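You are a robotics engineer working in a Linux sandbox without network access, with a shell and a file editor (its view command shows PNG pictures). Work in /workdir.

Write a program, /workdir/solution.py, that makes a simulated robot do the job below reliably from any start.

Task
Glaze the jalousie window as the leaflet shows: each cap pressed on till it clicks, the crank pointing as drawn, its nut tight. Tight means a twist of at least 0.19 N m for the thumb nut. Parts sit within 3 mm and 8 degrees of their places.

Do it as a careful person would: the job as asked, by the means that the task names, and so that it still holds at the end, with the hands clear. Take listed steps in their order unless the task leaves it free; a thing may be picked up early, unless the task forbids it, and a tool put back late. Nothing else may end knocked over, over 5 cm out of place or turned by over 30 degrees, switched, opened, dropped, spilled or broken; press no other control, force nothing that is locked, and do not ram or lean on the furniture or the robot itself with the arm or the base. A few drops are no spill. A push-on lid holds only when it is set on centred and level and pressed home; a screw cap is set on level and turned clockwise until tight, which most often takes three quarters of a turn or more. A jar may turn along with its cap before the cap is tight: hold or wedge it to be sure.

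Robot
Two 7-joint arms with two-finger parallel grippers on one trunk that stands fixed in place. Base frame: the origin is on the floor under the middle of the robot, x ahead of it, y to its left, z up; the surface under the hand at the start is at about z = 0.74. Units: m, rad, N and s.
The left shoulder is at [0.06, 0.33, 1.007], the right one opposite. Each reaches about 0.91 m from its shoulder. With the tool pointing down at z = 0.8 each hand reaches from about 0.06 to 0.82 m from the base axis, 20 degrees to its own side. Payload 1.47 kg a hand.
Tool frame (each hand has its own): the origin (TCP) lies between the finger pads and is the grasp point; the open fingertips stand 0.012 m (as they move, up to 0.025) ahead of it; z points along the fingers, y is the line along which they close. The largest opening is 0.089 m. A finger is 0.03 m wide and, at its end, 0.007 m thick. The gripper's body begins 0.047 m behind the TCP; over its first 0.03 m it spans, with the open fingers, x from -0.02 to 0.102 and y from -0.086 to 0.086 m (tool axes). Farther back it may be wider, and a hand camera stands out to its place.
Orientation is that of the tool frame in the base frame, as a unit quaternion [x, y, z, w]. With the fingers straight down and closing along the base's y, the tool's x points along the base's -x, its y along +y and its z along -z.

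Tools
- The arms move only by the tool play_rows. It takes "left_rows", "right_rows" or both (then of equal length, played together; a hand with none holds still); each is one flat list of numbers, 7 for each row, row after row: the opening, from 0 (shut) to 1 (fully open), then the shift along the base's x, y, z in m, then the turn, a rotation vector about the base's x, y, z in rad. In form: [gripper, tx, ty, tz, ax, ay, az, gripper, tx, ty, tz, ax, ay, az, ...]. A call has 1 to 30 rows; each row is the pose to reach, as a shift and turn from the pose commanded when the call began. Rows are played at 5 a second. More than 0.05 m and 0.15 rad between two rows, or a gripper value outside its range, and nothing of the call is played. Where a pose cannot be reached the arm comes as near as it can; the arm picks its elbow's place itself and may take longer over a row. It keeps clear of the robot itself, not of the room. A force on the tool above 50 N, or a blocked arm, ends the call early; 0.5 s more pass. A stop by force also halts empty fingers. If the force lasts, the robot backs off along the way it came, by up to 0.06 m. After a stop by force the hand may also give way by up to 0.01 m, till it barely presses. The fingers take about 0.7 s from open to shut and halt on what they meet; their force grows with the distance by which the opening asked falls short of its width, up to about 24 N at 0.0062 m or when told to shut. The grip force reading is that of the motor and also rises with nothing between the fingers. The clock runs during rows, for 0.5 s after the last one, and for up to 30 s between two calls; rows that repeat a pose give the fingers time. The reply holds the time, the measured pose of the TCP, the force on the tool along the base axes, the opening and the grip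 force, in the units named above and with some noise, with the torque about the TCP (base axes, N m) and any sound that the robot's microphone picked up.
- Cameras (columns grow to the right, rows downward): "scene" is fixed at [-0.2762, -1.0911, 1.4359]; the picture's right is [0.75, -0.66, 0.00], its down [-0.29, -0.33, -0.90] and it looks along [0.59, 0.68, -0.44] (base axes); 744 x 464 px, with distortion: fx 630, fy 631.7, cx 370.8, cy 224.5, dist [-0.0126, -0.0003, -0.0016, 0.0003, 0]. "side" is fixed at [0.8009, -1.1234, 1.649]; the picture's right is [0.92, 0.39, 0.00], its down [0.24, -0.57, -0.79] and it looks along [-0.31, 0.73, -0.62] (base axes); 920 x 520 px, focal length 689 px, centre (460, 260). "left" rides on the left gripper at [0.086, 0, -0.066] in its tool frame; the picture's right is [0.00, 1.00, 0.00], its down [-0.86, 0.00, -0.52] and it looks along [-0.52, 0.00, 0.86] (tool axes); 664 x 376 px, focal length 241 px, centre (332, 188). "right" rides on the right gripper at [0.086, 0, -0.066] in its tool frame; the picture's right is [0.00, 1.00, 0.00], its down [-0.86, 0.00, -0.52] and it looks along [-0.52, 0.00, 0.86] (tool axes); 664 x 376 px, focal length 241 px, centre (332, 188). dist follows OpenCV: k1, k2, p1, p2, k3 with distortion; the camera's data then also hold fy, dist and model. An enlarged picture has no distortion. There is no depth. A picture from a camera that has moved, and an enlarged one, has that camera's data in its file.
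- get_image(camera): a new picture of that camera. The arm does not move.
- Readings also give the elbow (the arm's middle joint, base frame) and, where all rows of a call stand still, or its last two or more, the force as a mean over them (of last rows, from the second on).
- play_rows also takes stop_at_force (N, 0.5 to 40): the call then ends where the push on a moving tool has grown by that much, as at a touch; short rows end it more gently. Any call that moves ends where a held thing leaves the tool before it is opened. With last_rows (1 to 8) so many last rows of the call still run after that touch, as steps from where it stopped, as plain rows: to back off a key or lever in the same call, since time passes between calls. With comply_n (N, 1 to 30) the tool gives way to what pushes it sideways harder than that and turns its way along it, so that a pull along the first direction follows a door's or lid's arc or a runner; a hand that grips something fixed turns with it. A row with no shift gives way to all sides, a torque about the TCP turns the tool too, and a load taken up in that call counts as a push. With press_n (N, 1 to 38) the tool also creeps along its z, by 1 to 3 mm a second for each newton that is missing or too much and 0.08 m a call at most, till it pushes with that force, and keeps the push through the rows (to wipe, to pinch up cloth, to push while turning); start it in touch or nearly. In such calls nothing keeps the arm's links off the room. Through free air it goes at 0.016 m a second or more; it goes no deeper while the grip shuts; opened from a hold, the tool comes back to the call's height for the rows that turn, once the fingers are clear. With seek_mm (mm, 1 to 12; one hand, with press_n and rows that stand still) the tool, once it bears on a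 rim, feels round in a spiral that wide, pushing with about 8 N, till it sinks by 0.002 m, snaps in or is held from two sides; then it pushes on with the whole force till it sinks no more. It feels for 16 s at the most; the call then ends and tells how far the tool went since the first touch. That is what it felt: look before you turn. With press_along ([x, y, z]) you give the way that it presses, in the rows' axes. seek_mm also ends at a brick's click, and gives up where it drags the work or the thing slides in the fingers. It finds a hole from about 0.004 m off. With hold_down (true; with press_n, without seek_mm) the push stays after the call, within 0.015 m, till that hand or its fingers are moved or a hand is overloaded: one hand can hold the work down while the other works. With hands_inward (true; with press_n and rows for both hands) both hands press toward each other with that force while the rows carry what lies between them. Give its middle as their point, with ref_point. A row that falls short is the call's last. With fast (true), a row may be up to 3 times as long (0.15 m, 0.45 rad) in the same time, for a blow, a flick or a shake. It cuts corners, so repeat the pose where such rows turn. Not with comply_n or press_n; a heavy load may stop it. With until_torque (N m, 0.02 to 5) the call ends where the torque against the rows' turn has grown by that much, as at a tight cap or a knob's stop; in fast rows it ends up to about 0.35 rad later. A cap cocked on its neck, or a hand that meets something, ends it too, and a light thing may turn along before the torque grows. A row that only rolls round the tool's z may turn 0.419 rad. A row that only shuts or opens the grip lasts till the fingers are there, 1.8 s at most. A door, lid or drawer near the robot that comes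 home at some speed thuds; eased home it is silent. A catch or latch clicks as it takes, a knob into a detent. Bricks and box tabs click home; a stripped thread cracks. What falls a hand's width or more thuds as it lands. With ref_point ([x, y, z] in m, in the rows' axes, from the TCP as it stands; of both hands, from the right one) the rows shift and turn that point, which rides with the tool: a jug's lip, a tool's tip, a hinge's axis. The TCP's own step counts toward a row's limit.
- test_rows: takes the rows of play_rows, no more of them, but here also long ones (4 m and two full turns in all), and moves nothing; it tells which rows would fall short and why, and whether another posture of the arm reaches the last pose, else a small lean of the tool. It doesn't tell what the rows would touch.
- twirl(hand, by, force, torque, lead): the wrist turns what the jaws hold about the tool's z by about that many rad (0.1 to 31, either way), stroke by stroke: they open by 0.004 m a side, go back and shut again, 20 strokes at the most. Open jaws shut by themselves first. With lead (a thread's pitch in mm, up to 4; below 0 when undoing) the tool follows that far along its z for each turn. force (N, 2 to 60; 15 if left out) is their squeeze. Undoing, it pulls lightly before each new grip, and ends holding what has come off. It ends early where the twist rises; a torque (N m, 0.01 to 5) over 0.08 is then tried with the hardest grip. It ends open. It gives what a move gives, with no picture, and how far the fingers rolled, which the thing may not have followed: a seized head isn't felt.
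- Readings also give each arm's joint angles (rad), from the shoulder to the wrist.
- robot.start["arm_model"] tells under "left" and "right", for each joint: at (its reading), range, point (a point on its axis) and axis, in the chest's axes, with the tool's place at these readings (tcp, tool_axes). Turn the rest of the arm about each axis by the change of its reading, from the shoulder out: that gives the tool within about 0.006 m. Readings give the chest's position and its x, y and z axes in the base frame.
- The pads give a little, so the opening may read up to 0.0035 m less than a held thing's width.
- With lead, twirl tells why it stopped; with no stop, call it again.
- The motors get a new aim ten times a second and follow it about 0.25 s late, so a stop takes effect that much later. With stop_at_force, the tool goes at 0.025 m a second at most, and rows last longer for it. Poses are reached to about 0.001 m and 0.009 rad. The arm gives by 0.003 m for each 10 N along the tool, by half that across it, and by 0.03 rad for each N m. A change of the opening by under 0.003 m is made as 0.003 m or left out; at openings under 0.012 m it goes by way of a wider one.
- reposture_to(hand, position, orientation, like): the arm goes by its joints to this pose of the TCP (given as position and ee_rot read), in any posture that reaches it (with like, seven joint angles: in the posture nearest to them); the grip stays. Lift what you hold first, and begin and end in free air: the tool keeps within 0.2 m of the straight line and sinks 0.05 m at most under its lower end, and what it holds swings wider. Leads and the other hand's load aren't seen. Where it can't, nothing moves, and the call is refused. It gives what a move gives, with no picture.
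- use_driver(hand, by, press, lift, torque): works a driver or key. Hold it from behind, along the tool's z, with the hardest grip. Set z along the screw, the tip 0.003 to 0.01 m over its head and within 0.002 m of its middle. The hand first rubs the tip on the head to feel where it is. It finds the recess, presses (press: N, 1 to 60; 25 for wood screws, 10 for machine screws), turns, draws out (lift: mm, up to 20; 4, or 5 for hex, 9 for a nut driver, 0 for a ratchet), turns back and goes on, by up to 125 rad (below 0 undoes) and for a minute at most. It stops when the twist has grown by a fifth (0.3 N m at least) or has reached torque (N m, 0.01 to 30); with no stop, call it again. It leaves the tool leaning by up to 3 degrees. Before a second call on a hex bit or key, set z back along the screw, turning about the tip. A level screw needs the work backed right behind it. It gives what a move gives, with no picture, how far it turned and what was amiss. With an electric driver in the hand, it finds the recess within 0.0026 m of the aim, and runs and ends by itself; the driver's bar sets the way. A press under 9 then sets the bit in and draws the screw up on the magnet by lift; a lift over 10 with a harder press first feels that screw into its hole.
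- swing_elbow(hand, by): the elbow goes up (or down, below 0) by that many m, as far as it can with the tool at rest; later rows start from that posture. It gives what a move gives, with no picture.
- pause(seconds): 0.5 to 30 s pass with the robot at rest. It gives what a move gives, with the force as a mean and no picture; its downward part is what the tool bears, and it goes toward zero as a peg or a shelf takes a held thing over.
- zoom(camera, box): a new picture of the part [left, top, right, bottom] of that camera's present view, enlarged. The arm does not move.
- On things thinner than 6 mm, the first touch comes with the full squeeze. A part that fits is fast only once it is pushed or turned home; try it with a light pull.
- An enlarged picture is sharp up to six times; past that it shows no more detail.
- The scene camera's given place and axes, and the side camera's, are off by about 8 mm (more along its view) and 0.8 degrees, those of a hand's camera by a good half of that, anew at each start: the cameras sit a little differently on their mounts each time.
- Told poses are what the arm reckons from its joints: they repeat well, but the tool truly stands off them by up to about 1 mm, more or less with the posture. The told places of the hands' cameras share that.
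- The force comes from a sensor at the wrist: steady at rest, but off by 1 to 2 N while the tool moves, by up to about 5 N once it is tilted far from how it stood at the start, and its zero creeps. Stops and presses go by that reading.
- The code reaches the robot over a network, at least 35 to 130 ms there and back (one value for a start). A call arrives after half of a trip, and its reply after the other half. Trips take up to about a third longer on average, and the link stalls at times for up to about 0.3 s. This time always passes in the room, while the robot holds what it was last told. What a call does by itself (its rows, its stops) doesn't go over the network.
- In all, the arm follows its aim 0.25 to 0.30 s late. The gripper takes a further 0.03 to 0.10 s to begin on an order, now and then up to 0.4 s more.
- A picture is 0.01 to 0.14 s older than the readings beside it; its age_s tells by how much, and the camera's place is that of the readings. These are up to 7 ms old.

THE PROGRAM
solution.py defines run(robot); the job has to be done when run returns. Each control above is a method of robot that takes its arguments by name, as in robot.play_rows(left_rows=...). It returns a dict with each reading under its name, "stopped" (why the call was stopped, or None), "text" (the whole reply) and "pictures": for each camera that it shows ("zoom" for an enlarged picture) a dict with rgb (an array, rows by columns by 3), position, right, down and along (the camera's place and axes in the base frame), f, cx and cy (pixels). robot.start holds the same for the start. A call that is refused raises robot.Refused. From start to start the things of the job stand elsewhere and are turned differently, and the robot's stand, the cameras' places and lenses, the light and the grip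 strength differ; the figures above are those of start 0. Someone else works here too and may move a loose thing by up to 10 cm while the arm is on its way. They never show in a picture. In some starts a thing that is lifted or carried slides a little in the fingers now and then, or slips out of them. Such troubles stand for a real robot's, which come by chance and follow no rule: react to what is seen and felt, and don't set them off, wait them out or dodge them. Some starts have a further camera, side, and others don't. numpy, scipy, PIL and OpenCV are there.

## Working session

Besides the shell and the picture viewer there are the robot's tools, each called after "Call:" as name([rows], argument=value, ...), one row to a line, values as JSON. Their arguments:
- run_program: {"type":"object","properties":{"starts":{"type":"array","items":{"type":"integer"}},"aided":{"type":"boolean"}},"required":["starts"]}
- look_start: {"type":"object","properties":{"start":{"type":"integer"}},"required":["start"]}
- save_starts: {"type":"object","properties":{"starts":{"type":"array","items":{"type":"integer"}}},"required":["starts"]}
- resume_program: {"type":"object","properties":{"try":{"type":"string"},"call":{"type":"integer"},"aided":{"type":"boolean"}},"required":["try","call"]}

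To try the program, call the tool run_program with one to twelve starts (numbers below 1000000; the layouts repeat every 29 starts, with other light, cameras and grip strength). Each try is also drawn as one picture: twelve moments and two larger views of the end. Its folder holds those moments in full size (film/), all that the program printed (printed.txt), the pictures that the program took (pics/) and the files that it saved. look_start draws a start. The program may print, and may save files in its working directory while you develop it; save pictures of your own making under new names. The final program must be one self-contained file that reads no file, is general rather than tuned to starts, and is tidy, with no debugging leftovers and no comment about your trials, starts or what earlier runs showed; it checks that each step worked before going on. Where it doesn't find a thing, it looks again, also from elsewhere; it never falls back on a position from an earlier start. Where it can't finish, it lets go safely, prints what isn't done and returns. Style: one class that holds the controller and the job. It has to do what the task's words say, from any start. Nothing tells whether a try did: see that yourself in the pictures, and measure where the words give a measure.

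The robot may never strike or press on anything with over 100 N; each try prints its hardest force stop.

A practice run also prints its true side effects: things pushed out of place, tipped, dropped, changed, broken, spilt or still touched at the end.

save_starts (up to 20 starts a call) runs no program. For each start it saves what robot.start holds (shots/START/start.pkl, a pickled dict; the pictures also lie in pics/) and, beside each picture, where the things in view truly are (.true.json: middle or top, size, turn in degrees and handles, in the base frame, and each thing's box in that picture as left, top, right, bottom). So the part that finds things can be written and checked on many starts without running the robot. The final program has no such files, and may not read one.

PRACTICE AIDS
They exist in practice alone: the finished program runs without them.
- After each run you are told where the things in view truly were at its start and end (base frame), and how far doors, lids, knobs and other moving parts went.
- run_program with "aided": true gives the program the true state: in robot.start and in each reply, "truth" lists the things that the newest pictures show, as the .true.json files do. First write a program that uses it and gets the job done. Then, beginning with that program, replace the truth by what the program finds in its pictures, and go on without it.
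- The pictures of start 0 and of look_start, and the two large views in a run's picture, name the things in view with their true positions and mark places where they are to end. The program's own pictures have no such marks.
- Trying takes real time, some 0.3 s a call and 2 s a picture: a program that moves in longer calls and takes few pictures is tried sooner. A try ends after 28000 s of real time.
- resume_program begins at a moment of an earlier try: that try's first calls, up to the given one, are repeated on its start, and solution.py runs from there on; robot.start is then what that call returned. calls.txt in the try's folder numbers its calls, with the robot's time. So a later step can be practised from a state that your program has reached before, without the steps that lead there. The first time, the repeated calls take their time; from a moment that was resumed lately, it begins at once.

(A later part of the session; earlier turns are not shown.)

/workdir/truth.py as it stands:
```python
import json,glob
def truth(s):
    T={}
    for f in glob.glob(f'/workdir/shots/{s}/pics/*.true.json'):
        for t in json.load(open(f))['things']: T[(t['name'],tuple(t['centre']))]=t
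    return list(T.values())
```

Call:
run_program(starts=[160,189,78,79,80,81,82,83,84,103,104,105])

```text
start 160: the program ran to its end; ended at 915 s after 622 calls; force stops 0; side effects: none; picture: runs/067_start160/film.png
truly, at the start (base frame, m): green slat middle [0.704, 0.32, 0.798], turned -83.0 degrees; green slat middle [0.713, 0.241, 0.798], turned -83.0 degrees; frosted slat middle [0.699, 0.36, 0.798], turned -83.0 degrees; frosted slat middle [0.709, 0.281, 0.798], turned -83.0 degrees; window crank middle [0.635, -0.478, 0.757], turned -99.0 degrees; clip cap middle [0.692, -0.113, 0.748], turned 4.0 degrees; clip cap middle [0.651, -0.154, 0.748], turned 152.0 degrees; clip cap middle [0.762, -0.073, 0.748], turned -150.0 degrees; clip cap middle [0.693, -0.468, 0.748], turned -58.0 degrees; clip cap middle [0.577, -0.098, 0.748], turned 75.0 degrees; clip cap middle [0.764, -0.198, 0.748], turned 54.0 degrees; clip cap middle [0.67, -0.592, 0.748], turned -129.0 degrees; clip cap middle [0.745, -0.411, 0.748], turned -176.0 degrees; thumb nut middle [0.627, -0.374, 0.747], turned 32.0 degrees
truly, at the end (base frame, m): green slat middle [0.616, 0.021, 0.804], turned -90.0 degrees; green slat middle [0.616, 0.11, 0.804], turned -90.0 degrees; frosted slat middle [0.616, -0.157, 0.804], turned -90.0 degrees; frosted slat middle [0.615, -0.068, 0.804], turned -90.0 degrees; window crank middle [0.535, -0.25, 0.813], turned -30.0 degrees; clip cap middle [0.509, 0.021, 0.863], turned -90.0 degrees; clip cap middle [0.721, -0.157, 0.863], turned 90.0 degrees; clip cap middle [0.509, -0.157, 0.863], turned -90.0 degrees; clip cap middle [0.721, 0.11, 0.863], turned -90.0 degrees; clip cap middle [0.509, 0.11, 0.863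], turned -90.0 degrees; clip cap middle [0.509, -0.068, 0.863], turned -90.0 degrees; clip cap middle [0.721, 0.021, 0.863], turned -90.0 degrees; clip cap middle [0.721, -0.068, 0.863], turned -89.0 degrees; thumb nut middle [0.51, -0.235, 0.815], turned 10.0 degrees
near cap 3: a cap is no longer where it lay
The window is glazed.

start 189: the program ran to its end; ended at 654 s after 360 calls; force stops 0; side effects: none; picture: runs/067_start189/film.png
truly, at the start (base frame, m): green slat middle [0.704, 0.32, 0.798], turned -83.0 degrees; green slat middle [0.713, 0.241, 0.798], turned -83.0 degrees; frosted slat middle [0.699, 0.36, 0.798], turned -83.0 degrees; frosted slat middle [0.709, 0.281, 0.798], turned -83.0 degrees; window crank middle [0.635, -0.478, 0.757], turned -99.0 degrees; clip cap middle [0.692, -0.113, 0.748], turned 4.0 degrees; clip cap middle [0.651, -0.154, 0.748], turned 152.0 degrees; clip cap middle [0.762, -0.073, 0.748], turned -150.0 degrees; clip cap middle [0.693, -0.468, 0.748], turned -58.0 degrees; clip cap middle [0.577, -0.098, 0.748], turned 75.0 degrees; clip cap middle [0.764, -0.198, 0.748], turned 54.0 degrees; clip cap middle [0.67, -0.592, 0.748], turned -129.0 degrees; clip cap middle [0.745, -0.411, 0.748], turned -176.0 degrees; thumb nut middle [0.627, -0.374, 0.747], turned 32.0 degrees
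truly, at the end (base frame, m): green slat middle [0.704, 0.32, 0.798], turned -83.0 degrees; green slat middle [0.713, 0.241, 0.798], turned -83.0 degrees; frosted slat middle [0.699, 0.36, 0.798], turned -83.0 degrees; frosted slat middle [0.709, 0.281, 0.798], turned -83.0 degrees; window crank middle [0.635, -0.478, 0.757], turned -99.0 degrees; clip cap middle [0.52, -0.315, 0.748], turned 0.0 degrees; clip cap middle [0.58, -0.314, 0.748], turned -180.0 degrees; clip cap middle [0.784, -0.033, 0.748], turned -149.0 degrees; clip cap middle [0.693, -0.468, 0.748], turned -58.0 degrees; clip cap middle [0.64, -0.313, 0.748], turned -1.0 degrees; clip cap middle [0.56, -0.375, 0.748], turned -29.0 degrees; clip cap middle [0.67, -0.592, 0.748], turned -129.0 degrees; clip cap middle [0.745, -0.411, 0.748], turned -176.0 degrees; thumb nut middle [0.627, -0.374, 0.747], turned 32.0 degrees
clearing the frame: a cap is no longer where it lay
clearing the frame: the right hand does not reach where it should
clearing the frame: the fingers touched something on the way down to a cap
clearing the frame: the fingers touched something on the way down to a cap
clearing the frame: no part that is needed is in sight and in reach
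clearing the frame: no part that is needed is in sight and in reach
clearing the frame: no part that is needed is in sight and in reach
clearing the frame: no part that is needed is in sight and in reach
Not done: clearing the frame, slat 1, slat 2, slat 3, slat 4, far cap 1, far cap 2, far cap 3, far cap 4, near cap 1, near cap 2, near cap 3, near cap 4, the crank, the thumb nut

start 78: the program ran to its end; ended at 872 s after 554 calls; force stops 0; side effects: none; picture: runs/067_start78/film.png
truly, at the start (base frame, m): green slat middle [0.353, 0.371, 0.798], turned -87.0 degrees; green slat middle [0.357, 0.291, 0.798], turned -87.0 degrees; frosted slat middle [0.351, 0.411, 0.798], turned -87.0 degrees; frosted slat middle [0.355, 0.331, 0.798], turned -87.0 degrees; window crank middle [0.616, -0.094, 0.757], turned 93.0 degrees; clip cap middle [0.406, 0.041, 0.748], turned -145.0 degrees; clip cap middle [0.494, -0.076, 0.748], turned 121.0 degrees; clip cap middle [0.464, -0.359, 0.748], turned 15.0 degrees; clip cap middle [0.342, -0.254, 0.748], turned 65.0 degrees; clip cap middle [0.598, -0.172, 0.748], turned 33.0 degrees; clip cap middle [0.631, -0.384, 0.748], turned -178.0 degrees; clip cap middle [0.443, -0.297, 0.748], turned -142.0 degrees; clip cap middle [0.396, -0.128, 0.748], turned 63.0 degrees; thumb nut middle [0.633, -0.325, 0.747], turned -164.0 degrees; slat holder middle [0.354, 0.351, 0.76], turned -87.0 degrees
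truly, at the end (base frame, m): green slat middle [0.416, 0.12, 0.804], turned -90.0 degrees; green slat middle [0.416, 0.21, 0.804], turned -90.0 degrees; frosted slat middle [0.415, -0.058, 0.804], turned -90.0 degrees; frosted slat middle [0.415, 0.032, 0.804], turned -90.0 degrees; window crank middle [0.335, -0.15, 0.813], turned -30.0 degrees; clip cap middle [0.309, 0.21, 0.863], turned 90.0 degrees; clip cap middle [0.309, 0.032, 0.863], turned -90.0 degrees; clip cap middle [0.521, -0.057, 0.863], turned 90.0 degrees; clip cap middle [0.521, 0.21, 0.863], turned -90.0 degrees; clip cap middle [0.309, 0.121, 0.863], turned -90.0 degrees; clip cap middle [0.521, 0.121, 0.863], turned -90.0 degrees; clip cap middle [0.521, 0.032, 0.863], turned 90.0 degrees; clip cap middle [0.309, -0.057, 0.863], turned -90.0 degrees; thumb nut middle [0.31, -0.135, 0.815], turned 174.0 degrees; slat holder middle [0.354, 0.351, 0.76], turned -87.0 degrees
near cap 3: the right hand does not reach where it should
The window is glazed.

start 79: the program ran to its end; ended at 785 s after 553 calls; force stops 0; side effects: none; picture: runs/067_start79/film.png
truly, at the start (base frame, m): green slat middle [0.638, 0.465, 0.798], turned -62.0 degrees; green slat middle [0.675, 0.394, 0.798], turned -62.0 degrees; frosted slat middle [0.619, 0.5, 0.798], turned -62.0 degrees; frosted slat middle [0.656, 0.43, 0.798], turned -62.0 degrees; window crank middle [0.76, -0.061, 0.757], turned 130.0 degrees; clip cap middle [0.607, -0.007, 0.748], turned 109.0 degrees; clip cap middle [0.754, -0.204, 0.748], turned -85.0 degrees; clip cap middle [0.614, -0.192, 0.748], turned -137.0 degrees; clip cap middle [0.736, -0.291, 0.748], turned 151.0 degrees; clip cap middle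 [0.629, -0.267, 0.748], turned -16.0 degrees; clip cap middle [0.473, -0.164, 0.748], turned 106.0 degrees; clip cap middle [0.493, -0.018, 0.748], turned -150.0 degrees; clip cap middle [0.748, -0.168, 0.748], turned -92.0 degrees; thumb nut middle [0.547, -0.016, 0.747], turned 50.0 degrees
truly, at the end (base frame, m): green slat middle [0.565, 0.171, 0.804], turned -90.0 degrees; green slat middle [0.566, 0.26, 0.804], turned -90.0 degrees; frosted slat middle [0.566, -0.007, 0.804], turned -90.0 degrees; frosted slat middle [0.566, 0.082, 0.804], turned -90.0 degrees; window crank middle [0.485, -0.1, 0.813], turned -31.0 degrees; clip cap middle [0.459, 0.26, 0.863], turned 90.0 degrees; clip cap middle [0.459, 0.082, 0.863], turned -90.0 degrees; clip cap middle [0.671, 0.26, 0.863], turned -90.0 degrees; clip cap middle [0.671, 0.171, 0.863], turned 90.0 degrees; clip cap middle [0.671, 0.082, 0.863], turned -90.0 degrees; clip cap middle [0.459, -0.007, 0.863], turned 90.0 degrees; clip cap middle [0.671, -0.007, 0.863], turned 89.0 degrees; clip cap middle [0.459, 0.171, 0.863], turned -90.0 degrees; thumb nut middle [0.46, -0.085, 0.815], turned -71.0 degrees; slat holder middle [0.647, 0.448, 0.76], turned -62.0 degrees
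The window is glazed.

start 80: the program ran to its end; ended at 705 s after 492 calls; force stops 0; side effects: none; picture: runs/067_start80/film.png
truly, at the start (base frame, m): green slat middle [0.628, 0.371, 0.798], turned -99.0 degrees; green slat middle [0.616, 0.292, 0.798], turned -99.0 degrees; frosted slat middle [0.635, 0.41, 0.798], turned -99.0 degrees; frosted slat middle [0.622, 0.331, 0.798], turned -99.0 degrees; window crank middle [0.589, -0.378, 0.757], turned -32.0 degrees; clip cap middle [0.479, -0.418, 0.748], turned -121.0 degrees; clip cap middle [0.594, -0.204, 0.748], turned 26.0 degrees; clip cap middle [0.494, -0.214, 0.748], turned 51.0 degrees; clip cap middle [0.734, -0.425, 0.748], turned 55.0 degrees; clip cap middle [0.468, -0.034, 0.748], turned 109.0 degrees; clip cap middle [0.6, -0.296, 0.748], turned -171.0 degrees; clip cap middle [0.573, -0.064, 0.748], turned 17.0 degrees; clip cap middle [0.659, -0.433, 0.748], turned -158.0 degrees; thumb nut middle [0.477, 0.02, 0.747], turned -117.0 degrees
truly, at the end (base frame, m): green slat middle [0.516, 0.12, 0.804], turned -90.0 degrees; green slat middle [0.515, 0.209, 0.804], turned -90.0 degrees; frosted slat middle [0.515, -0.058, 0.804], turned -90.0 degrees; frosted slat middle [0.515, 0.031, 0.804], turned -90.0 degrees; window crank middle [0.435, -0.15, 0.813], turned -31.0 degrees; clip cap middle [0.409, 0.121, 0.863], turned 90.0 degrees; clip cap middle [0.409, -0.057, 0.863], turned -90.0 degrees; clip cap middle [0.409, 0.032, 0.863], turned -90.0 degrees; clip cap middle [0.621, 0.121, 0.863], turned 90.0 degrees; clip cap middle [0.621, -0.057, 0.863], turned -90.0 degrees; clip cap middle [0.621, 0.21, 0.863], turned -91.0 degrees; clip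 cap middle [0.409, 0.21, 0.863], turned 89.0 degrees; clip cap middle [0.621, 0.032, 0.863], turned -90.0 degrees; thumb nut middle [0.41, -0.135, 0.815], turned -135.0 degrees; slat holder middle [0.625, 0.35, 0.76], turned -99.0 degrees
The window is glazed.

start 81: the program ran to its end; ended at 909 s after 618 calls; force stops 0; side effects: none; picture: runs/067_start81/film.png
truly, at the start (base frame, m): green slat middle [0.459, 0.571, 0.798], turned -81.0 degrees; green slat middle [0.471, 0.492, 0.798], turned -81.0 degrees; frosted slat middle [0.453, 0.61, 0.798], turned -81.0 degrees; frosted slat middle [0.465, 0.531, 0.798], turned -81.0 degrees; window crank middle [0.505, 0.12, 0.757], turned -28.0 degrees; clip cap middle [0.638, 0.026, 0.748], turned -171.0 degrees; clip cap middle [0.553, -0.17, 0.748], turned 16.0 degrees; clip cap middle [0.53, 0.046, 0.748], turned -67.0 degrees; clip cap middle [0.408, -0.239, 0.748], turned 58.0 degrees; clip cap middle [0.619, 0.177, 0.748], turned 85.0 degrees; clip cap middle [0.429, 0.016, 0.748], turned -48.0 degrees; clip cap middle [0.615, -0.182, 0.748], turned 116.0 degrees; clip cap middle [0.578, -0.275, 0.748], turned -6.0 degrees; thumb nut middle [0.322, -0.058, 0.747], turned -70.0 degrees; slat holder middle [0.462, 0.551, 0.76], turned -81.0 degrees
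truly, at the end (base frame, m): green slat middle [0.466, 0.271, 0.804], turned -90.0 degrees; green slat middle [0.466, 0.36, 0.804], turned -90.0 degrees; frosted slat middle [0.465, 0.092, 0.804], turned -90.0 degrees; frosted slat middle [0.465, 0.182, 0.804], turned -90.0 degrees; window crank middle [0.385, 0.0, 0.813], turned -31.0 degrees; clip cap middle [0.571, 0.271, 0.863], turned 90.0 degrees; clip cap middle [0.359, 0.271, 0.863], turned -91.0 degrees; clip cap middle [0.359, 0.36, 0.863], turned -90.0 degrees; clip cap middle [0.571, 0.36, 0.863], turned 89.0 degrees; clip cap middle [0.359, 0.093, 0.863], turned -90.0 degrees; clip cap middle [0.571, 0.093, 0.863], turned -89.0 degrees; clip cap middle [0.359, 0.182, 0.863], turned 90.0 degrees; clip cap middle [0.571, 0.182, 0.863], turned -90.0 degrees; thumb nut middle [0.36, 0.015, 0.815], turned -65.0 degrees; slat holder middle [0.462, 0.552, 0.76], turned -81.0 degrees
clearing the frame: the crank slipped from the fingers
far cap 4: a cap is no longer where it lay
The window is glazed.

start 82: the program ran to its end; ended at 745 s after 534 calls; force stops 0; side effects: none; picture: runs/067_start82/film.png
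truly, at the start (base frame, m): green slat middle [0.553, 0.399, 0.798], turned -74.0 degrees; green slat middle [0.575, 0.322, 0.798], turned -74.0 degrees; frosted slat middle [0.541, 0.437, 0.798], turned -74.0 degrees; frosted slat middle [0.564, 0.36, 0.798], turned -74.0 degrees; window crank middle [0.603, -0.48, 0.757], turned -51.0 degrees; clip cap middle [0.48, 0.059, 0.748], turned 157.0 degrees; clip cap middle [0.67, -0.329, 0.748], turned 78.0 degrees; clip cap middle [0.627, 0.016, 0.748], turned 52.0 degrees; clip cap middle [0.399, -0.156, 0.748], turned 14.0 degrees; clip cap middle [0.804, -0.392, 0.748], turned -141.0 degrees; clip cap middle [0.52, -0.017, 0.748], turned -167.0 degrees; clip cap middle [0.669, -0.253, 0.748], turned 117.0 degrees; clip cap middle [0.581, -0.281, 0.748], turned 161.0 degrees; thumb nut middle [0.596, -0.096, 0.747], turned -50.0 degrees
truly, at the end (base frame, m): green slat middle [0.565, 0.121, 0.804], turned -90.0 degrees; green slat middle [0.566, 0.21, 0.804], turned -90.0 degrees; frosted slat middle [0.565, -0.057, 0.804], turned -90.0 degrees; frosted slat middle [0.565, 0.033, 0.804], turned -90.0 degrees; window crank middle [0.485, -0.15, 0.813], turned -31.0 degrees; clip cap middle [0.459, 0.032, 0.863], turned 90.0 degrees; clip cap middle [0.671, 0.032, 0.863], turned 90.0 degrees; clip cap middle [0.671, 0.21, 0.863], turned 90.0 degrees; clip cap middle [0.459, -0.057, 0.863], turned -90.0 degrees; clip cap middle [0.671, -0.057, 0.863], turned -90.0 degrees; clip cap middle [0.459, 0.121, 0.863], turned -90.0 degrees; clip cap middle [0.671, 0.121, 0.863], turned 90.0 degrees; clip cap middle [0.459, 0.21, 0.863], turned 90.0 degrees; thumb nut middle [0.46, -0.135, 0.815], turned -68.0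 degrees; slat holder middle [0.558, 0.38, 0.76], turned -74.0 degrees
The window is glazed.

start 83: the program ran to its end; ended at 922 s after 605 calls; force stops 0; side effects: none; picture: runs/067_start83/film.png
truly, at the start (base frame, m): green slat middle [0.624, 0.325, 0.798], turned -83.0 degrees; green slat middle [0.634, 0.246, 0.798], turned -83.0 degrees; frosted slat middle [0.619, 0.365, 0.798], turned -83.0 degrees; frosted slat middle [0.629, 0.286, 0.798], turned -83.0 degrees; window crank middle [0.508, -0.495, 0.757], turned 83.0 degrees; clip cap middle [0.661, -0.23, 0.748], turned 150.0 degrees; clip cap middle [0.694, -0.074, 0.748], turned 162.0 degrees; clip cap middle [0.681, -0.518, 0.748], turned 101.0 degrees; clip cap middle [0.669, -0.373, 0.748], turned 63.0 degrees; clip cap middle [0.658, 0.018, 0.748], turned 68.0 degrees; clip cap middle [0.697, -0.17, 0.748], turned 115.0 degrees; clip cap middle [0.838, -0.52, 0.748], turned -81.0 degrees; clip cap middle [0.591, -0.374, 0.748], turned -137.0 degrees; thumb nut middle [0.634, -0.152, 0.747], turned -32.0 degrees; slat holder middle [0.627, 0.305, 0.76], turned -83.0 degrees
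truly, at the end (base frame, m): green slat middle [0.615, 0.02, 0.804], turned -90.0 degrees; green slat middle [0.615, 0.109, 0.804], turned -90.0 degrees; frosted slat middle [0.615, -0.157, 0.804], turned -90.0 degrees; frosted slat middle [0.615, -0.069, 0.804], turned -90.0 degrees; window crank middle [0.535, -0.25, 0.813], turned -31.0 degrees; clip cap middle [0.721, -0.157, 0.863], turned 90.0 degrees; clip cap middle [0.509, -0.157, 0.863], turned 90.0 degrees; clip cap middle [0.721, 0.021, 0.863], turned 90.0 degrees; clip cap middle [0.721, -0.068, 0.863], turned 89.0 degrees; clip cap middle [0.509, 0.021, 0.863], turned 90.0 degrees; clip cap middle [0.509, -0.068, 0.863], turned 90.0 degrees; clip cap middle [0.509, 0.11, 0.863], turned -91.0 degrees; clip cap middle [0.721, 0.11, 0.863], turned 90.0 degrees; thumb nut middle [0.51, -0.235, 0.815], turned 44.0 degrees
The window is glazed.

start 84: the program ran to its end; ended at 754 s after 522 calls; force stops 0; side effects: none; picture: runs/067_start84/film.png
truly, at the start (base frame, m): green slat middle [0.628, 0.286, 0.798], turned -82.0 degrees; green slat middle [0.639, 0.207, 0.798], turned -82.0 degrees; frosted slat middle [0.623, 0.325, 0.798], turned -82.0 degrees; frosted slat middle [0.634, 0.246, 0.798], turned -82.0 degrees; window crank middle [0.511, -0.454, 0.757], turned 19.0 degrees; clip cap middle [0.621, -0.106, 0.748], turned 58.0 degrees; clip cap middle [0.707, -0.44, 0.748], turned -126.0 degrees; clip cap middle [0.643, -0.174, 0.748], turned -22.0 degrees; clip cap middle [0.598, -0.324, 0.748], turned -166.0 degrees; clip cap middle [0.545, -0.091, 0.748], turned -118.0 degrees; clip cap middle [0.827, -0.279, 0.748], turned 46.0 degrees; clip cap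 middle [0.813, -0.229, 0.748], turned -142.0 degrees; clip cap middle [0.646, -0.35, 0.748], turned -20.0 degrees; thumb nut middle [0.589, -0.401, 0.747], turned -131.0 degrees; slat holder middle [0.631, 0.266, 0.76], turned -82.0 degrees
truly, at the end (base frame, m): green slat middle [0.616, 0.021, 0.804], turned -90.0 degrees; green slat middle [0.615, 0.11, 0.804], turned -90.0 degrees; frosted slat middle [0.616, -0.158, 0.804], turned -90.0 degrees; frosted slat middle [0.615, -0.068, 0.804], turned -90.0 degrees; window crank middle [0.535, -0.25, 0.813], turned -31.0 degrees; clip cap middle [0.509, 0.11, 0.863], turned -90.0 degrees; clip cap middle [0.721, 0.021, 0.863], turned -90.0 degrees; clip cap middle [0.721, 0.11, 0.863], turned -90.0 degrees; clip cap middle [0.721, -0.068, 0.863], turned 90.0 degrees; clip cap middle [0.509, 0.021, 0.863], turned 90.0 degrees; clip cap middle [0.509, -0.157, 0.863], turned -90.0 degrees; clip cap middle [0.509, -0.068, 0.863], turned 90.0 degrees; clip cap middle [0.721, -0.157, 0.863], turned -90.0 degrees; thumb nut middle [0.51, -0.235, 0.815], turned -147.0 degrees
The window is glazed.

start 103: the program ran to its end; ended at 729 s after 524 calls; force stops 0; side effects: none; picture: runs/067_start103/film.png
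truly, at the start (base frame, m): green slat middle [0.52, 0.3, 0.798], turned -82.0 degrees; green slat middle [0.531, 0.221, 0.798], turned -82.0 degrees; frosted slat middle [0.514, 0.34, 0.798], turned -82.0 degrees; frosted slat middle [0.526, 0.261, 0.798], turned -82.0 degrees; window crank middle [0.781, -0.451, 0.757], turned 95.0 degrees; clip cap middle [0.442, -0.386, 0.748], turned 43.0 degrees; clip cap middle [0.499, -0.124, 0.748], turned 177.0 degrees; clip cap middle [0.571, -0.013, 0.748], turned -110.0 degrees; clip cap middle [0.619, -0.334, 0.748], turned 148.0 degrees; clip cap middle [0.723, -0.364, 0.748], turned 3.0 degrees; clip cap middle [0.44, -0.182, 0.748], turned 44.0 degrees; clip cap middle [0.559, -0.389, 0.748], turned -8.0 degrees; clip cap middle [0.535, -0.214, 0.748], turned 173.0 degrees; thumb nut middle [0.455, -0.449, 0.747], turned 120.0 degrees; slat holder middle [0.523, 0.28, 0.76], turned -82.0 degrees
truly, at the end (base frame, m): green slat middle [0.516, 0.021, 0.804], turned -90.0 degrees; green slat middle [0.516, 0.11, 0.804], turned -90.0 degrees; frosted slat middle [0.515, -0.158, 0.804], turned -90.0 degrees; frosted slat middle [0.516, -0.069, 0.804], turned -90.0 degrees; window crank middle [0.435, -0.25, 0.813], turned -31.0 degrees; clip cap middle [0.621, 0.11, 0.863], turned -90.0 degrees; clip cap middle [0.409, 0.11, 0.863], turned 90.0 degrees; clip cap middle [0.409, -0.068, 0.863], turned 90.0 degrees; clip cap middle [0.621, 0.021, 0.863], turned 90.0 degrees; clip cap middle [0.621, -0.068, 0.863], turned -90.0 degrees; clip cap middle [0.409, -0.157, 0.863], turned 90.0 degrees; clip cap middle [0.621, -0.157, 0.863], turned -90.0 degrees; clip cap middle [0.409, 0.021, 0.863], turned 90.0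 degrees; thumb nut middle [0.41, -0.235, 0.815], turned 105.0 degrees; slat holder middle [0.523, 0.281, 0.76], turned -82.0 degrees
The window is glazed.

start 104: the program ran to its end; ended at 698 s after 504 calls; force stops 0; side effects: none; picture: runs/067_start104/film.png
truly, at the start (base frame, m): green slat middle [0.605, 0.538, 0.798], turned -100.0 degrees; green slat middle [0.592, 0.459, 0.798], turned -100.0 degrees; frosted slat middle [0.612, 0.577, 0.798], turned -100.0 degrees; frosted slat middle [0.598, 0.498, 0.798], turned -100.0 degrees; window crank middle [0.496, -0.248, 0.757], turned 57.0 degrees; clip cap middle [0.828, -0.266, 0.748], turned -14.0 degrees; clip cap middle [0.606, 0.069, 0.748], turned -47.0 degrees; clip cap middle [0.691, -0.223, 0.748], turned 134.0 degrees; clip cap middle [0.726, -0.129, 0.748], turned 121.0 degrees; clip cap middle [0.427, -0.102, 0.748], turned 55.0 degrees; clip cap middle [0.583, -0.097, 0.748], turned 49.0 degrees; clip cap middle [0.49, -0.12, 0.748], turned -50.0 degrees; clip cap middle [0.632, -0.217, 0.748], turned 16.0 degrees; thumb nut middle [0.589, -0.311, 0.747], turned -134.0 degrees
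truly, at the end (base frame, m): green slat middle [0.566, 0.22, 0.804], turned -90.0 degrees; green slat middle [0.565, 0.31, 0.804], turned -90.0 degrees; frosted slat middle [0.565, 0.043, 0.804], turned -90.0 degrees; frosted slat middle [0.565, 0.132, 0.804], turned -90.0 degrees; window crank middle [0.485, -0.05, 0.813], turned -31.0 degrees; clip cap middle [0.459, 0.221, 0.863], turned 90.0 degrees; clip cap middle [0.459, 0.31, 0.863], turned -90.0 degrees; clip cap middle [0.671, 0.132, 0.863], turned 90.0 degrees; clip cap middle [0.671, 0.043, 0.863], turned 90.0 degrees; clip cap middle [0.459, 0.132, 0.863], turned -90.0 degrees; clip cap middle [0.459, 0.043, 0.863], turned -91.0 degrees; clip cap middle [0.671, 0.221, 0.863], turned -90.0 degrees; clip cap middle [0.671, 0.31, 0.863], turned 90.0 degrees; thumb nut middle [0.46, -0.035, 0.815], turned -115.0 degrees; slat holder middle [0.602, 0.518, 0.76], turned -100.0 degrees
slat 1: the slat does not go into the clips
slat 1: the slat does not go into the clips
The window is glazed.

start 105: the program ran to its end; ended at 791 s after 532 calls; force stops 0; side effects: none; picture: runs/067_start105/film.png
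truly, at the start (base frame, m): green slat middle [0.576, 0.304, 0.798], turned -65.0 degrees; green slat middle [0.61, 0.232, 0.798], turned -65.0 degrees; frosted slat middle [0.559, 0.341, 0.798], turned -65.0 degrees; frosted slat middle [0.593, 0.268, 0.798], turned -65.0 degrees; window crank middle [0.513, -0.588, 0.757], turned -63.0 degrees; clip cap middle [0.73, -0.424, 0.748], turned -169.0 degrees; clip cap middle [0.463, -0.087, 0.748], turned 111.0 degrees; clip cap middle [0.548, -0.315, 0.748], turned 176.0 degrees; clip cap middle [0.638, -0.288, 0.748], turned 75.0 degrees; clip cap middle [0.623, -0.337, 0.748], turned -2.0 degrees; clip cap middle [0.577, -0.206, 0.748], turned 52.0 degrees; clip cap middle [0.515, -0.119, 0.748], turned 96.0 degrees; clip cap middle [0.72, -0.236, 0.748], turned -160.0 degrees; thumb nut middle [0.405, -0.32, 0.747], turned -31.0 degrees; slat holder middle [0.584, 0.286, 0.76], turned -65.0 degrees
truly, at the end (base frame, m): green slat middle [0.516, 0.021, 0.804], turned -90.0 degrees; green slat middle [0.516, 0.11, 0.804], turned -90.0 degrees; frosted slat middle [0.515, -0.157, 0.804], turned -90.0 degrees; frosted slat middle [0.514, -0.068, 0.804], turned -90.0 degrees; window crank middle [0.435, -0.25, 0.813], turned -31.0 degrees; clip cap middle [0.621, 0.021, 0.863], turned -91.0 degrees; clip cap middle [0.409, -0.068, 0.863], turned 90.0 degrees; clip cap middle [0.621, -0.068, 0.863], turned 90.0 degrees; clip cap middle [0.409, -0.157, 0.863], turned 89.0 degrees; clip cap middle [0.621, 0.11, 0.863], turned -90.0 degrees; clip cap middle [0.409, 0.11, 0.863], turned -90.0 degrees; clip cap middle [0.409, 0.021, 0.863], turned 90.0 degrees; clip cap middle [0.621, -0.157, 0.863], turned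 90.0 degrees; thumb nut middle [0.41, -0.235, 0.815], turned -46.0 degrees
The window is glazed.
```

```bash
cd /workdir && ls runs/067_start189 runs/067_start189/pics | head -120; cat t61.py; cat src/d_plan.py
```

```text
runs/067_start189:
calls.txt
film
film.png
pics
printed.txt
solution.py

runs/067_start189/pics:
000_left.json
000_left.png
000_right.json
000_right.png
000_scene.json
000_scene.png
000_side.json
000_side.png
004_left.json
004_left.png
008_zoom.json
008_zoom.png
011_zoom.json
011_zoom.png
012_zoom.json
012_zoom.png
013_left.json
013_left.png
018_right.json
018_right.png
022_zoom.json
022_zoom.png
025_zoom.json
025_zoom.png
026_zoom.json
026_zoom.png
027_right.json
027_right.png
031_left.json
031_left.png
037_right.json
037_right.png
040_left.json
040_left.png
044_left.json
044_left.png
050_right.json
050_right.png
051_zoom.json
051_zoom.png
052_zoom.json
052_zoom.png
054_zoom.json
054_zoom.png
055_zoom.json
055_zoom.png
056_zoom.json
056_zoom.png
058_zoom.json
058_zoom.png
059_zoom.json
059_zoom.png
061_zoom.json
061_zoom.png
062_zoom.json
062_zoom.png
066_right.json
066_right.png
067_zoom.json
067_zoom.png
068_zoom.json
068_zoom.png
073_zoom.json
073_zoom.png
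091_right.json
091_right.png
092_zoom.json
092_zoom.png
097_zoom.json
097_zoom.png
102_left.json
102_left.png
109_right.json
109_right.png
110_zoom.json
110_zoom.png
111_zoom.json
111_zoom.png
113_zoom.json
113_zoom.png
114_zoom.json
114_zoom.png
115_zoom.json
115_zoom.png
116_zoom.json
116_zoom.png
118_zoom.json
118_zoom.png
119_zoom.json
119_zoom.png
123_right.json
123_right.png
124_zoom.json
124_zoom.png
125_zoom.json
125_zoom.png
128_right.json
128_right.png
129_zoom.json
129_zoom.png
133_zoom.json
133_zoom.png
149_right.json
149_right.png
150_zoom.json
150_zoom.png
154_zoom.json
154_zoom.png
171_right.json
171_right.png
172_zoom.json
exec(open('t5.py').read().split("if __name__")[0])
g,F=world(15);g.leaflet=F@flat(.245,-.02,0,0)
def seq(x,y,yaw,kind='cap',verbose=True):
    p=Record(kind=kind,lie=0,place=flat(x,y,.74,yaw*DEG));g.loose=[p];n=0
    while n<9:
        t=time.time();pl=g.plan_any([p]);cost=np.inf if pl is None else pl.cost
        d=cost>5 and n<(3 if pl else 8) and g.plan_drag(p,cost)
        if not d: return n,pl
        T=p.place@d.grasp.tool
        if verbose: print('  drag',d.hand,d.way*1e3,'open',d.opening,T[:3,2],T[:3,0],'lag',round(-(d.grasp.bearing@p.place[:3,:3].T@unit(d.way)).min()*1e3,1),round(d.grasp.cost,2),'room',hand_room(g.relief(p),T,d.opening),hand_room(g.relief(p),shift(*d.way)@T,d.opening),round(g.stretch(d.hand,T),3),round(time.time()-t,1))
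        p.place=shift(*d.way)@p.place;n+=1
    return n,None
if __name__=='__main__':
  for dx,dy,dyaw in((0,0,0),(-.001,.001,2),(.001,-.001,-3),(-.001,-.002,0)):
    n,pl=seq(.762+dx,-.073+dy,-60+dyaw);print(n,desc(pl))


# ---------------------------------------------------------------- room for the hand, and grasps

MARGINS = (0.0012, 0.0025, 0.005, 0.012)
RIGHTING_GAIN = 5


@lru_cache(maxsize=None)
def hand_points(millimetres):
    """Points all over the hand at this opening, in the tool frame."""
    points = []
    for s in [*finger_solids(millimetres / 1000), *HAND_BODY]:
        front = max(s.top[:, 2].max(), s.bottom[:, 2].max())
        spacing = 0.004 if front > 0 else 0.006 if front > -0.04 else 0.011 if front > -0.17 else 0.02
        corners = np.array([s.bottom, s.top])[:, (0, 1, 3, 2)].reshape(2, 2, 2, 3)
        steps = [np.linspace(0, 1, 2 + int(np.linalg.norm(np.diff(corners, axis=a), axis=3).max() / spacing)) for a in range(3)]
        solid = np.einsum("ai,bj,ck,ijkd->abcd", *[np.c_[1 - t, t] for t in steps], corners)
        skin = np.ones(solid.shape[:3], bool)
        skin[1:-1, 1:-1, 1:-1] = False
        points.append(solid[skin])
    return np.vstack(points)


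def relief_cells(points):
    return np.clip(np.round((points[:, :2] + (0.1, 1.0)) * 1000), 0, (1399, 1999)).astype(np.int32)


def make_relief(solids, table):
    """Height maps (millimetres) of the solids on the table, grown by each of the margins."""
    maps = np.full((len(MARGINS), 1400, 2000), int(1000 * table), np.int16)
    for corners in sorted((corners_of([s]) for s in solids), key=lambda c: c[:, 2].max()):
        hull = cv2.convexHull(relief_cells(corners)[:, ::-1].copy())
        for heights, margin in zip(maps, MARGINS):
            top = int(1000 * (corners[:, 2].max() + margin))
            cv2.fillConvexPoly(heights, hull, top)
            cv2.polylines(heights, [hull], True, top, int(2000 * margin))
    return maps


def room(relief, points):
    """How many of the margins the points keep from all that is under them: 0 where they would touch."""
    rows, columns = relief_cells(points).T
    return int((relief[:, rows, columns] <= 1000 * points[:, 2]).all(1).sum())


def hand_room(relief, tool, opening):
    points = hand_points(round(1000 * opening))
    return room(relief, apply(tool, points[::29])) and room(relief, apply(tool, points))


def grasp(spot, heading, pitch, slide, floor, width, cost=0.0, skew=0.0, across=None):
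    """Fingers round the spot that far along a part, their lowest corner at floor; skew turns the part as they shut."""
    axes = upright(0, pitch)
    tips = np.array([slide + 0.013 * pitch, 0, floor + 0.015 * abs(np.sin(pitch))])
    local = pose(tips - tip_of(width) * axes[:, 2], axes)
    return Record(tool=flat(spot, 0, 0, heading + skew) @ local, held=inverse(flat(spot, 0, 0, heading) @ local),
                  pitch=pitch, slide=slide, floor=floor, skew=skew, width=width, across=across or width, cost=cost)


def leans(kind):
    """Pitches, slides and floors for the fingers, each with its cost; the high floor is for parts between slats."""
    slides, best = (0, -0.004, 0.004, -0.008, 0.008), 0 if kind == "nut" else 20 * DEG
    return ([(pitch, slide, 0.0035, 3 * abs(pitch - best) + (slide / 0.006) ** 2 + 2 * (pitch > 45 * DEG))
             for pitch, slide in product(np.arange(-20, 51, 10) * DEG, slides)]
            + [(pitch, slide, 0.0095, 5 + (slide / 0.006) ** 2) for pitch, slide in product((-3 * DEG, 0), slides)])


def upright_grasps(kind):
    for pitch, slide, floor, cost in leans(kind):
        if kind == "cap":
            for face, skew in product(range(4), np.array([0, -12, 12, -22, 22, -38, 38]) * DEG):
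                width, other = (0.02, 0.023) if face % 2 == 0 else (0.023, 0.02)
                yield grasp(0, face * 90 * DEG, pitch, slide, floor, width, cost + 0.6 * (face % 2) + 10 * abs(skew),
                            skew, width * np.cos(skew) + other * abs(np.sin(skew)))
        elif kind == "nut":
            yield from (grasp(0, h * 15 * DEG, pitch, slide, floor, 0.025, cost) for h in range(24))
        elif floor < 0.005:
            yield from (grasp(0.062, h * 30 * DEG, pitch, slide, 0.015, 0.015, cost + 4) for h in range(12))
            for x, heading, skew in product((0, 0.012, 0.024, 0.036), (0, np.pi), np.array([0, -10, 10]) * DEG):
                width = 0.024 - 0.13 * max(0, x - 0.012)
                if slide == 0:
                    yield grasp(x, heading, pitch, 0, 0.0025, width, cost + 60 * x + 5 * abs(skew),
                                skew, width + 0.04 * abs(skew))


def fallen_grasps(kind, rest):
    """Grasps by which a fallen part is only moved."""
    size = np.ptp(apply(rest, corners_of(SHAPES[kind].solids)), axis=0)
    for (pitch, slide, floor, cost), face, skew in product(leans(kind), range(4), np.array([0, -15, 15, -35, 35]) * DEG):
        width, other = size[1::-1] if face % 2 == 0 else size[:2]
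        if kind != "crank":
            yield grasp(0, face * 90 * DEG, pitch, slide, floor, width, cost + 3 + 5 * abs(skew),
                        skew, width * np.cos(skew) + other * abs(np.sin(skew)))
        elif face % 2 == 0 and not skew and not slide:
            width, across = (0.012, 0.012) if lean_of(rest) > 1 else (0.022, 0.026)
            yield grasp(0.012, face * 90 * DEG, pitch, 0, floor, width, cost + 3, across=across)


def turning_grasps(kind, rest):
    """Grasps on a fallen part, each with an angle by which the hand can roll it about its length before letting go."""
    if kind == "crank" and lean_of(rest) < 1:
        for heading, pitch, angle in product((0, np.pi), np.array([0, 15, 30]) * DEG, (-42 * DEG, 42 * DEG)):
            yield grasp(0.012, heading, pitch, 0, 0.0025, 0.022, 1 + pitch, across=0.026), angle
        return
    handle = apply(rest, (0.062, 0, 0.027) if kind == "crank" else (0, 0, 0.009))
    handle[2] = max(handle[2], 0.007)
    width = 0.015 if kind == "crank" else np.ptp(apply(rest, SHAPES[kind].points)[:, 0])
    for sense, (pitch, last) in product((-1, 1), np.array([(55, -25), (48, -22), (-25, 55), (-14, 56)]) * DEG):
        g = grasp(0, sense * 90 * DEG, pitch, 0, 0, width, 1 + 0.5 * (pitch < 0) + 5 * (80 * DEG - abs(last - pitch)))
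        from_corner = min(0.015, (handle[2] - 0.002 - 0.004 * np.cos(pitch)) / abs(np.sin(pitch)))
        g.tool[:3, 3] = handle - g.tool[:3, :3] @ (np.sign(pitch) * (from_corner - 0.015), 0, tip_of(width) - 0.004)
        if kind != "crank" or pitch > 0:
            yield g, sense * (last - pitch)


def righting_grasps(kind, rest):
    """The turning grasps that bring a fallen part toward upright, with the lie in which it then comes to rest."""
    for g, angle in turning_grasps(kind, rest):
        rolled, quarter = pose(axes=turn(x=angle)), turn(x=np.sign(angle) * 90 * DEG) @ rest[:3, :3]
        if quarter[2, 2] > rest[2, 2] + 0.5:
            lowest = min(apply(rolled @ rest, SHAPES[kind].points)[:, 2].min(),
                         apply(rolled @ g.tool, hand_points(round(1000 * g.across) + 8))[:, 2].min() - 0.002)
            g.held, g.cost = inverse(raised(rolled @ g.tool, -lowest)), g.cost - RIGHTING_GAIN
            g.lie, g.rest = max(((index, flat(0, 0, 0, yaw) @ other.place) for (index, other), yaw
                                 in product(enumerate(LIES[kind]), (0, np.pi))),
                                key=lambda lie: (lie[1][:3, :3] * quarter).sum(0) @ (0.01, 0, 1))
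            yield g


@lru_cache(maxsize=None)
def grasps(kind, index):
    """All ways to take a small part that has this lie, best first, each with the lie in which it sets the part down."""
    rest = LIES[kind][index].place
    found = [Record(**vars(g), lie=index, rest=rest) for g in (fallen_grasps(kind, rest) if index else upright_grasps(kind))]
    found += righting_grasps(kind, rest) if index else []
    for g in found:
        g.tool = inverse(rest) @ g.tool
    return sorted(found, key=lambda g: g.cost)


@lru_cache(maxsize=None)
def fingertip_holds(kind, index):
    """The ways to set the shut fingertips, or the tip of one open finger, just over a part's top, best first.

    With each go the points, from the middle of the top, at which the fingers will bear on it.
    """
    rest, spot = LIES[kind][index].place, 0.01 * (kind == "crank") * (1 if index else 2.4)
    top = apply(rest, corners_of(SHAPES[kind].solids[:1]))[:, 2].max()
    stances = [*product([0], (0, -20, 20, 40), (0, -18, 18)), *product((-0.03, 0.03), (0, -10, 10), [0]),
               *product((0, -0.03, 0.03), (-6, 6), (0, -14, 14, -23, 23))]
    holds = []
    for (face, pitch, roll), along, across in product(stances, (0, -0.5, 0.5, -1, 1), (0, -0.005, 0.005)):
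        axes, opening = turn(x=roll * DEG) @ upright(0, pitch * DEG), 2 * abs(face)
        corners, tips = ((grid([0.0135, 0.003 if face else 0.006, 0], count) + (0, 1.1 * face, tip_of(opening))) @ axes.T
                         for count in (2, 12))
        lowest = corners[corners[:, 2] < corners[:, 2].min() + 0.003].mean(0)
        off = np.array([along * (0.015 if abs(pitch) <= 10 else 0.005), across, 0]) - lowest
        over = [tip for tip in tips + off if np.hypot(*tip[:2]) < 0.01]
        if len(over) > 10:
            bearing = np.array([tip * (1, 1, 0) for tip in over if tip[2] < np.min(over, axis=0)[2] + 0.0003])
            local = pose(off + (top + 0.003) * UP, axes)
            holds += [Record(tool=inverse(rest) @ flat(spot, 0, 0, heading * DEG) @ local, opening=opening,
                             bearing=bearing @ turn(z=-heading * DEG) @ rest[:3, :3],
                             cost=(abs(pitch) + 3 * abs(roll)) * DEG + 0.5 * np.hypot(along, 200 * across) + 10 * opening)
                      for heading in range(0, 360, 15)]
    return sorted(holds, key=lambda g: g.cost)
```

View /workdir/runs/067_start189/film.png

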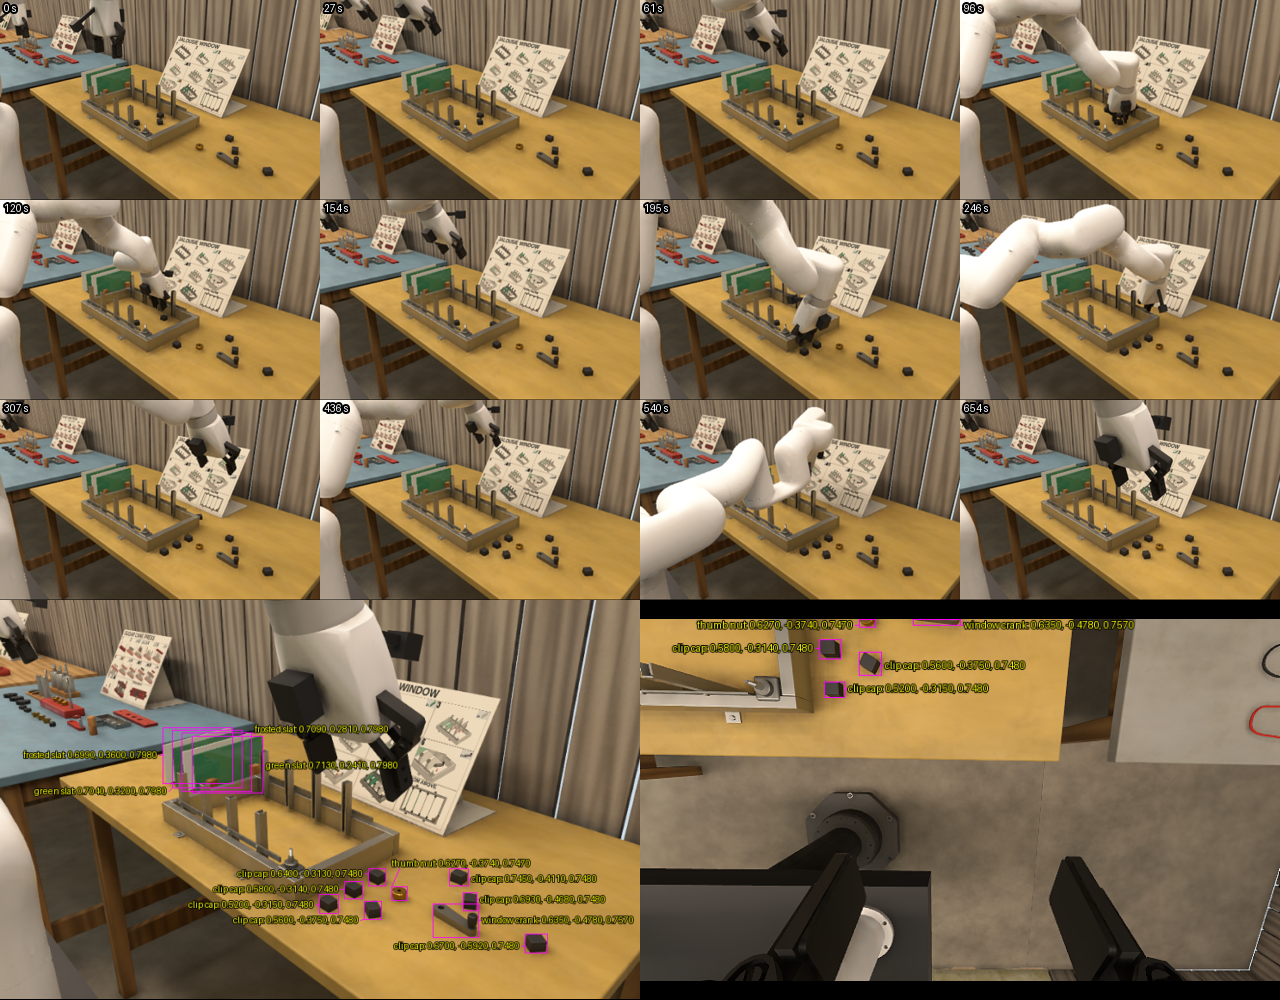

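```bash
cd /workdir && sed -n '205,300p' runs/067_start189/calls.txt | cut -c1-230; cat t5.py | head -40
```

```text
205 348.6 s play_rows
206 349.5 s play_rows
207 350.3 s play_rows
208 357.3 s play_rows
209 362.4 s play_rows
210 362.5 s test_rows
211 366.7 s play_rows
212 367.9 s play_rows
213 368.0 s get_image
214 368.4 s zoom
215 374.7 s test_rows
216 378.7 s play_rows
217 378.8 s zoom
218 379.7 s play_rows
219 380.5 s play_rows
220 381.3 s play_rows
221 384.0 s play_rows
222 385.5 s play_rows
223 391.6 s play_rows
224 391.8 s test_rows
225 395.0 s play_rows
226 395.2 s get_image
227 399.6 s test_rows
228 402.6 s play_rows
229 402.7 s test_rows
230 406.1 s play_rows
231 407.5 s play_rows
232 407.6 s get_image
233 408.1 s zoom
234 413.4 s zoom
235 414.8 s zoom
236 417.0 s zoom
237 419.3 s zoom
238 421.6 s zoom
239 423.9 s zoom
240 426.2 s zoom
241 428.6 s zoom
242 430.8 s test_rows
243 432.9 s play_rows
244 433.0 s get_image
245 433.4 s test_rows
246 435.6 s play_rows
247 435.7 s get_image
248 436.1 s test_rows
249 438.2 s play_rows
250 438.4 s get_image
251 438.8 s zoom
252 445.2 s test_rows
253 449.8 s play_rows
254 450.1 s zoom
255 450.9 s play_rows
256 451.8 s play_rows
257 453.8 s play_rows
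258 454.8 s play_rows
259 460.3 s play_rows
260 460.4 s test_rows
261 463.2 s play_rows
262 463.4 s get_image
263 468.1 s test_rows
264 470.9 s play_rows
265 471.1 s test_rows
266 474.6 s play_rows
267 476.0 s play_rows
268 476.1 s get_image
269 476.5 s zoom
270 482.0 s zoom
271 483.3 s zoom
272 485.5 s zoom
273 487.8 s zoom
274 490.0 s zoom
275 492.2 s zoom
276 494.4 s zoom
277 496.5 s zoom
278 498.5 s test_rows
279 500.6 s play_rows
280 500.7 s get_image
281 501.1 s zoom
282 506.1 s test_rows
283 509.9 s play_rows
284 510.1 s zoom
285 510.9 s play_rows
286 513.4 s play_rows
287 518.4 s play_rows
288 518.5 s test_rows
289 520.5 s play_rows
290 522.9 s play_rows
291 523.0 s get_image
292 523.3 s zoom
293 529.8 s play_rows
294 529.9 s test_rows
295 532.9 s play_rows
296 533.0 s get_image
297 537.1 s test_rows
298 540.3 s play_rows
299 540.4 s test_rows
300 541.2 s play_rows
import glob,pickle,time,sys
exec(''.join(open(f).read() for f in sorted(glob.glob('/workdir/src/[a-f]_*.py'))))
from truth import truth
np.set_printoptions(precision=3,suppress=True,linewidth=200)
FC=[(.4655,-.0047),(.415,.147),(.465,.195),(.565,.09),(.565,.095),(.515,.045),(.565,.05),(.465,-.004),(.47,-.005),(.565,-.055),(.565,-.05),(.613,-.055),(.515,.245),(.625,-.005),(.615,.047),(.615,-.055)]
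NAME={'clip cap':'cap','thumb nut':'nut','window crank':'crank'}
def desc(p):
    if p is None: return 'NONE'
    g=p.grasp;T=p.part.place@g.tool;return f"{p.hand} cost {p.cost:.1f} pitch {g.pitch/DEG:.0f} slide {g.slide*1e3:.0f} w {g.width*1e3:.0f} across {g.across*1e3:.0f} open {p.opening*1e3:.0f} head {wrap(lean_and_spin(T[:3,:3])[1]+np.pi)/DEG:.0f}"
def world(s):
    st=pickle.load(open(f'shots/{s}/start.pkl','rb'));g=Glazier(Record(start=st));F=flat(*FC[s],.74,0);g.frame=F;g.leaflet=F@flat(.24,0,0,0)
    for t in truth(s):
        if t['name'] in NAME:
            k=NAME[t['name']];g.loose.append(Record(kind=k,lie=0,place=flat(*t['centre'][:2],.74,(t['yaw']+(90 if k=='cap' else 0))*DEG)@shift(-.028*(k=='crank'))))
    return g,F
if __name__=='__main__':
  for s in range(15):
    g,F=world(s)
    print('layout',s,len(g.loose),'in frame:',[p.kind for p in g.loose if g.in_frame(p)])
    for p in g.loose:
        t0=time.time();pl=g.plan_any([p])
        if pl is None or pl.cost>3: print('  ',p.kind,(inverse(F)@p.place)[:2,3],desc(pl),round(time.time()-t0,2))
        if pl is None or pl.cost>6:
            d=g.plan_drag(p);print('      drag',d and (d.hand,d.way,d.grasp.slide,d.grasp.pitch/DEG),round(time.time()-t0,2))
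            if d: p.place=shift(*d.way)@p.place;print('      then',desc(g.plan_any([p])))
```

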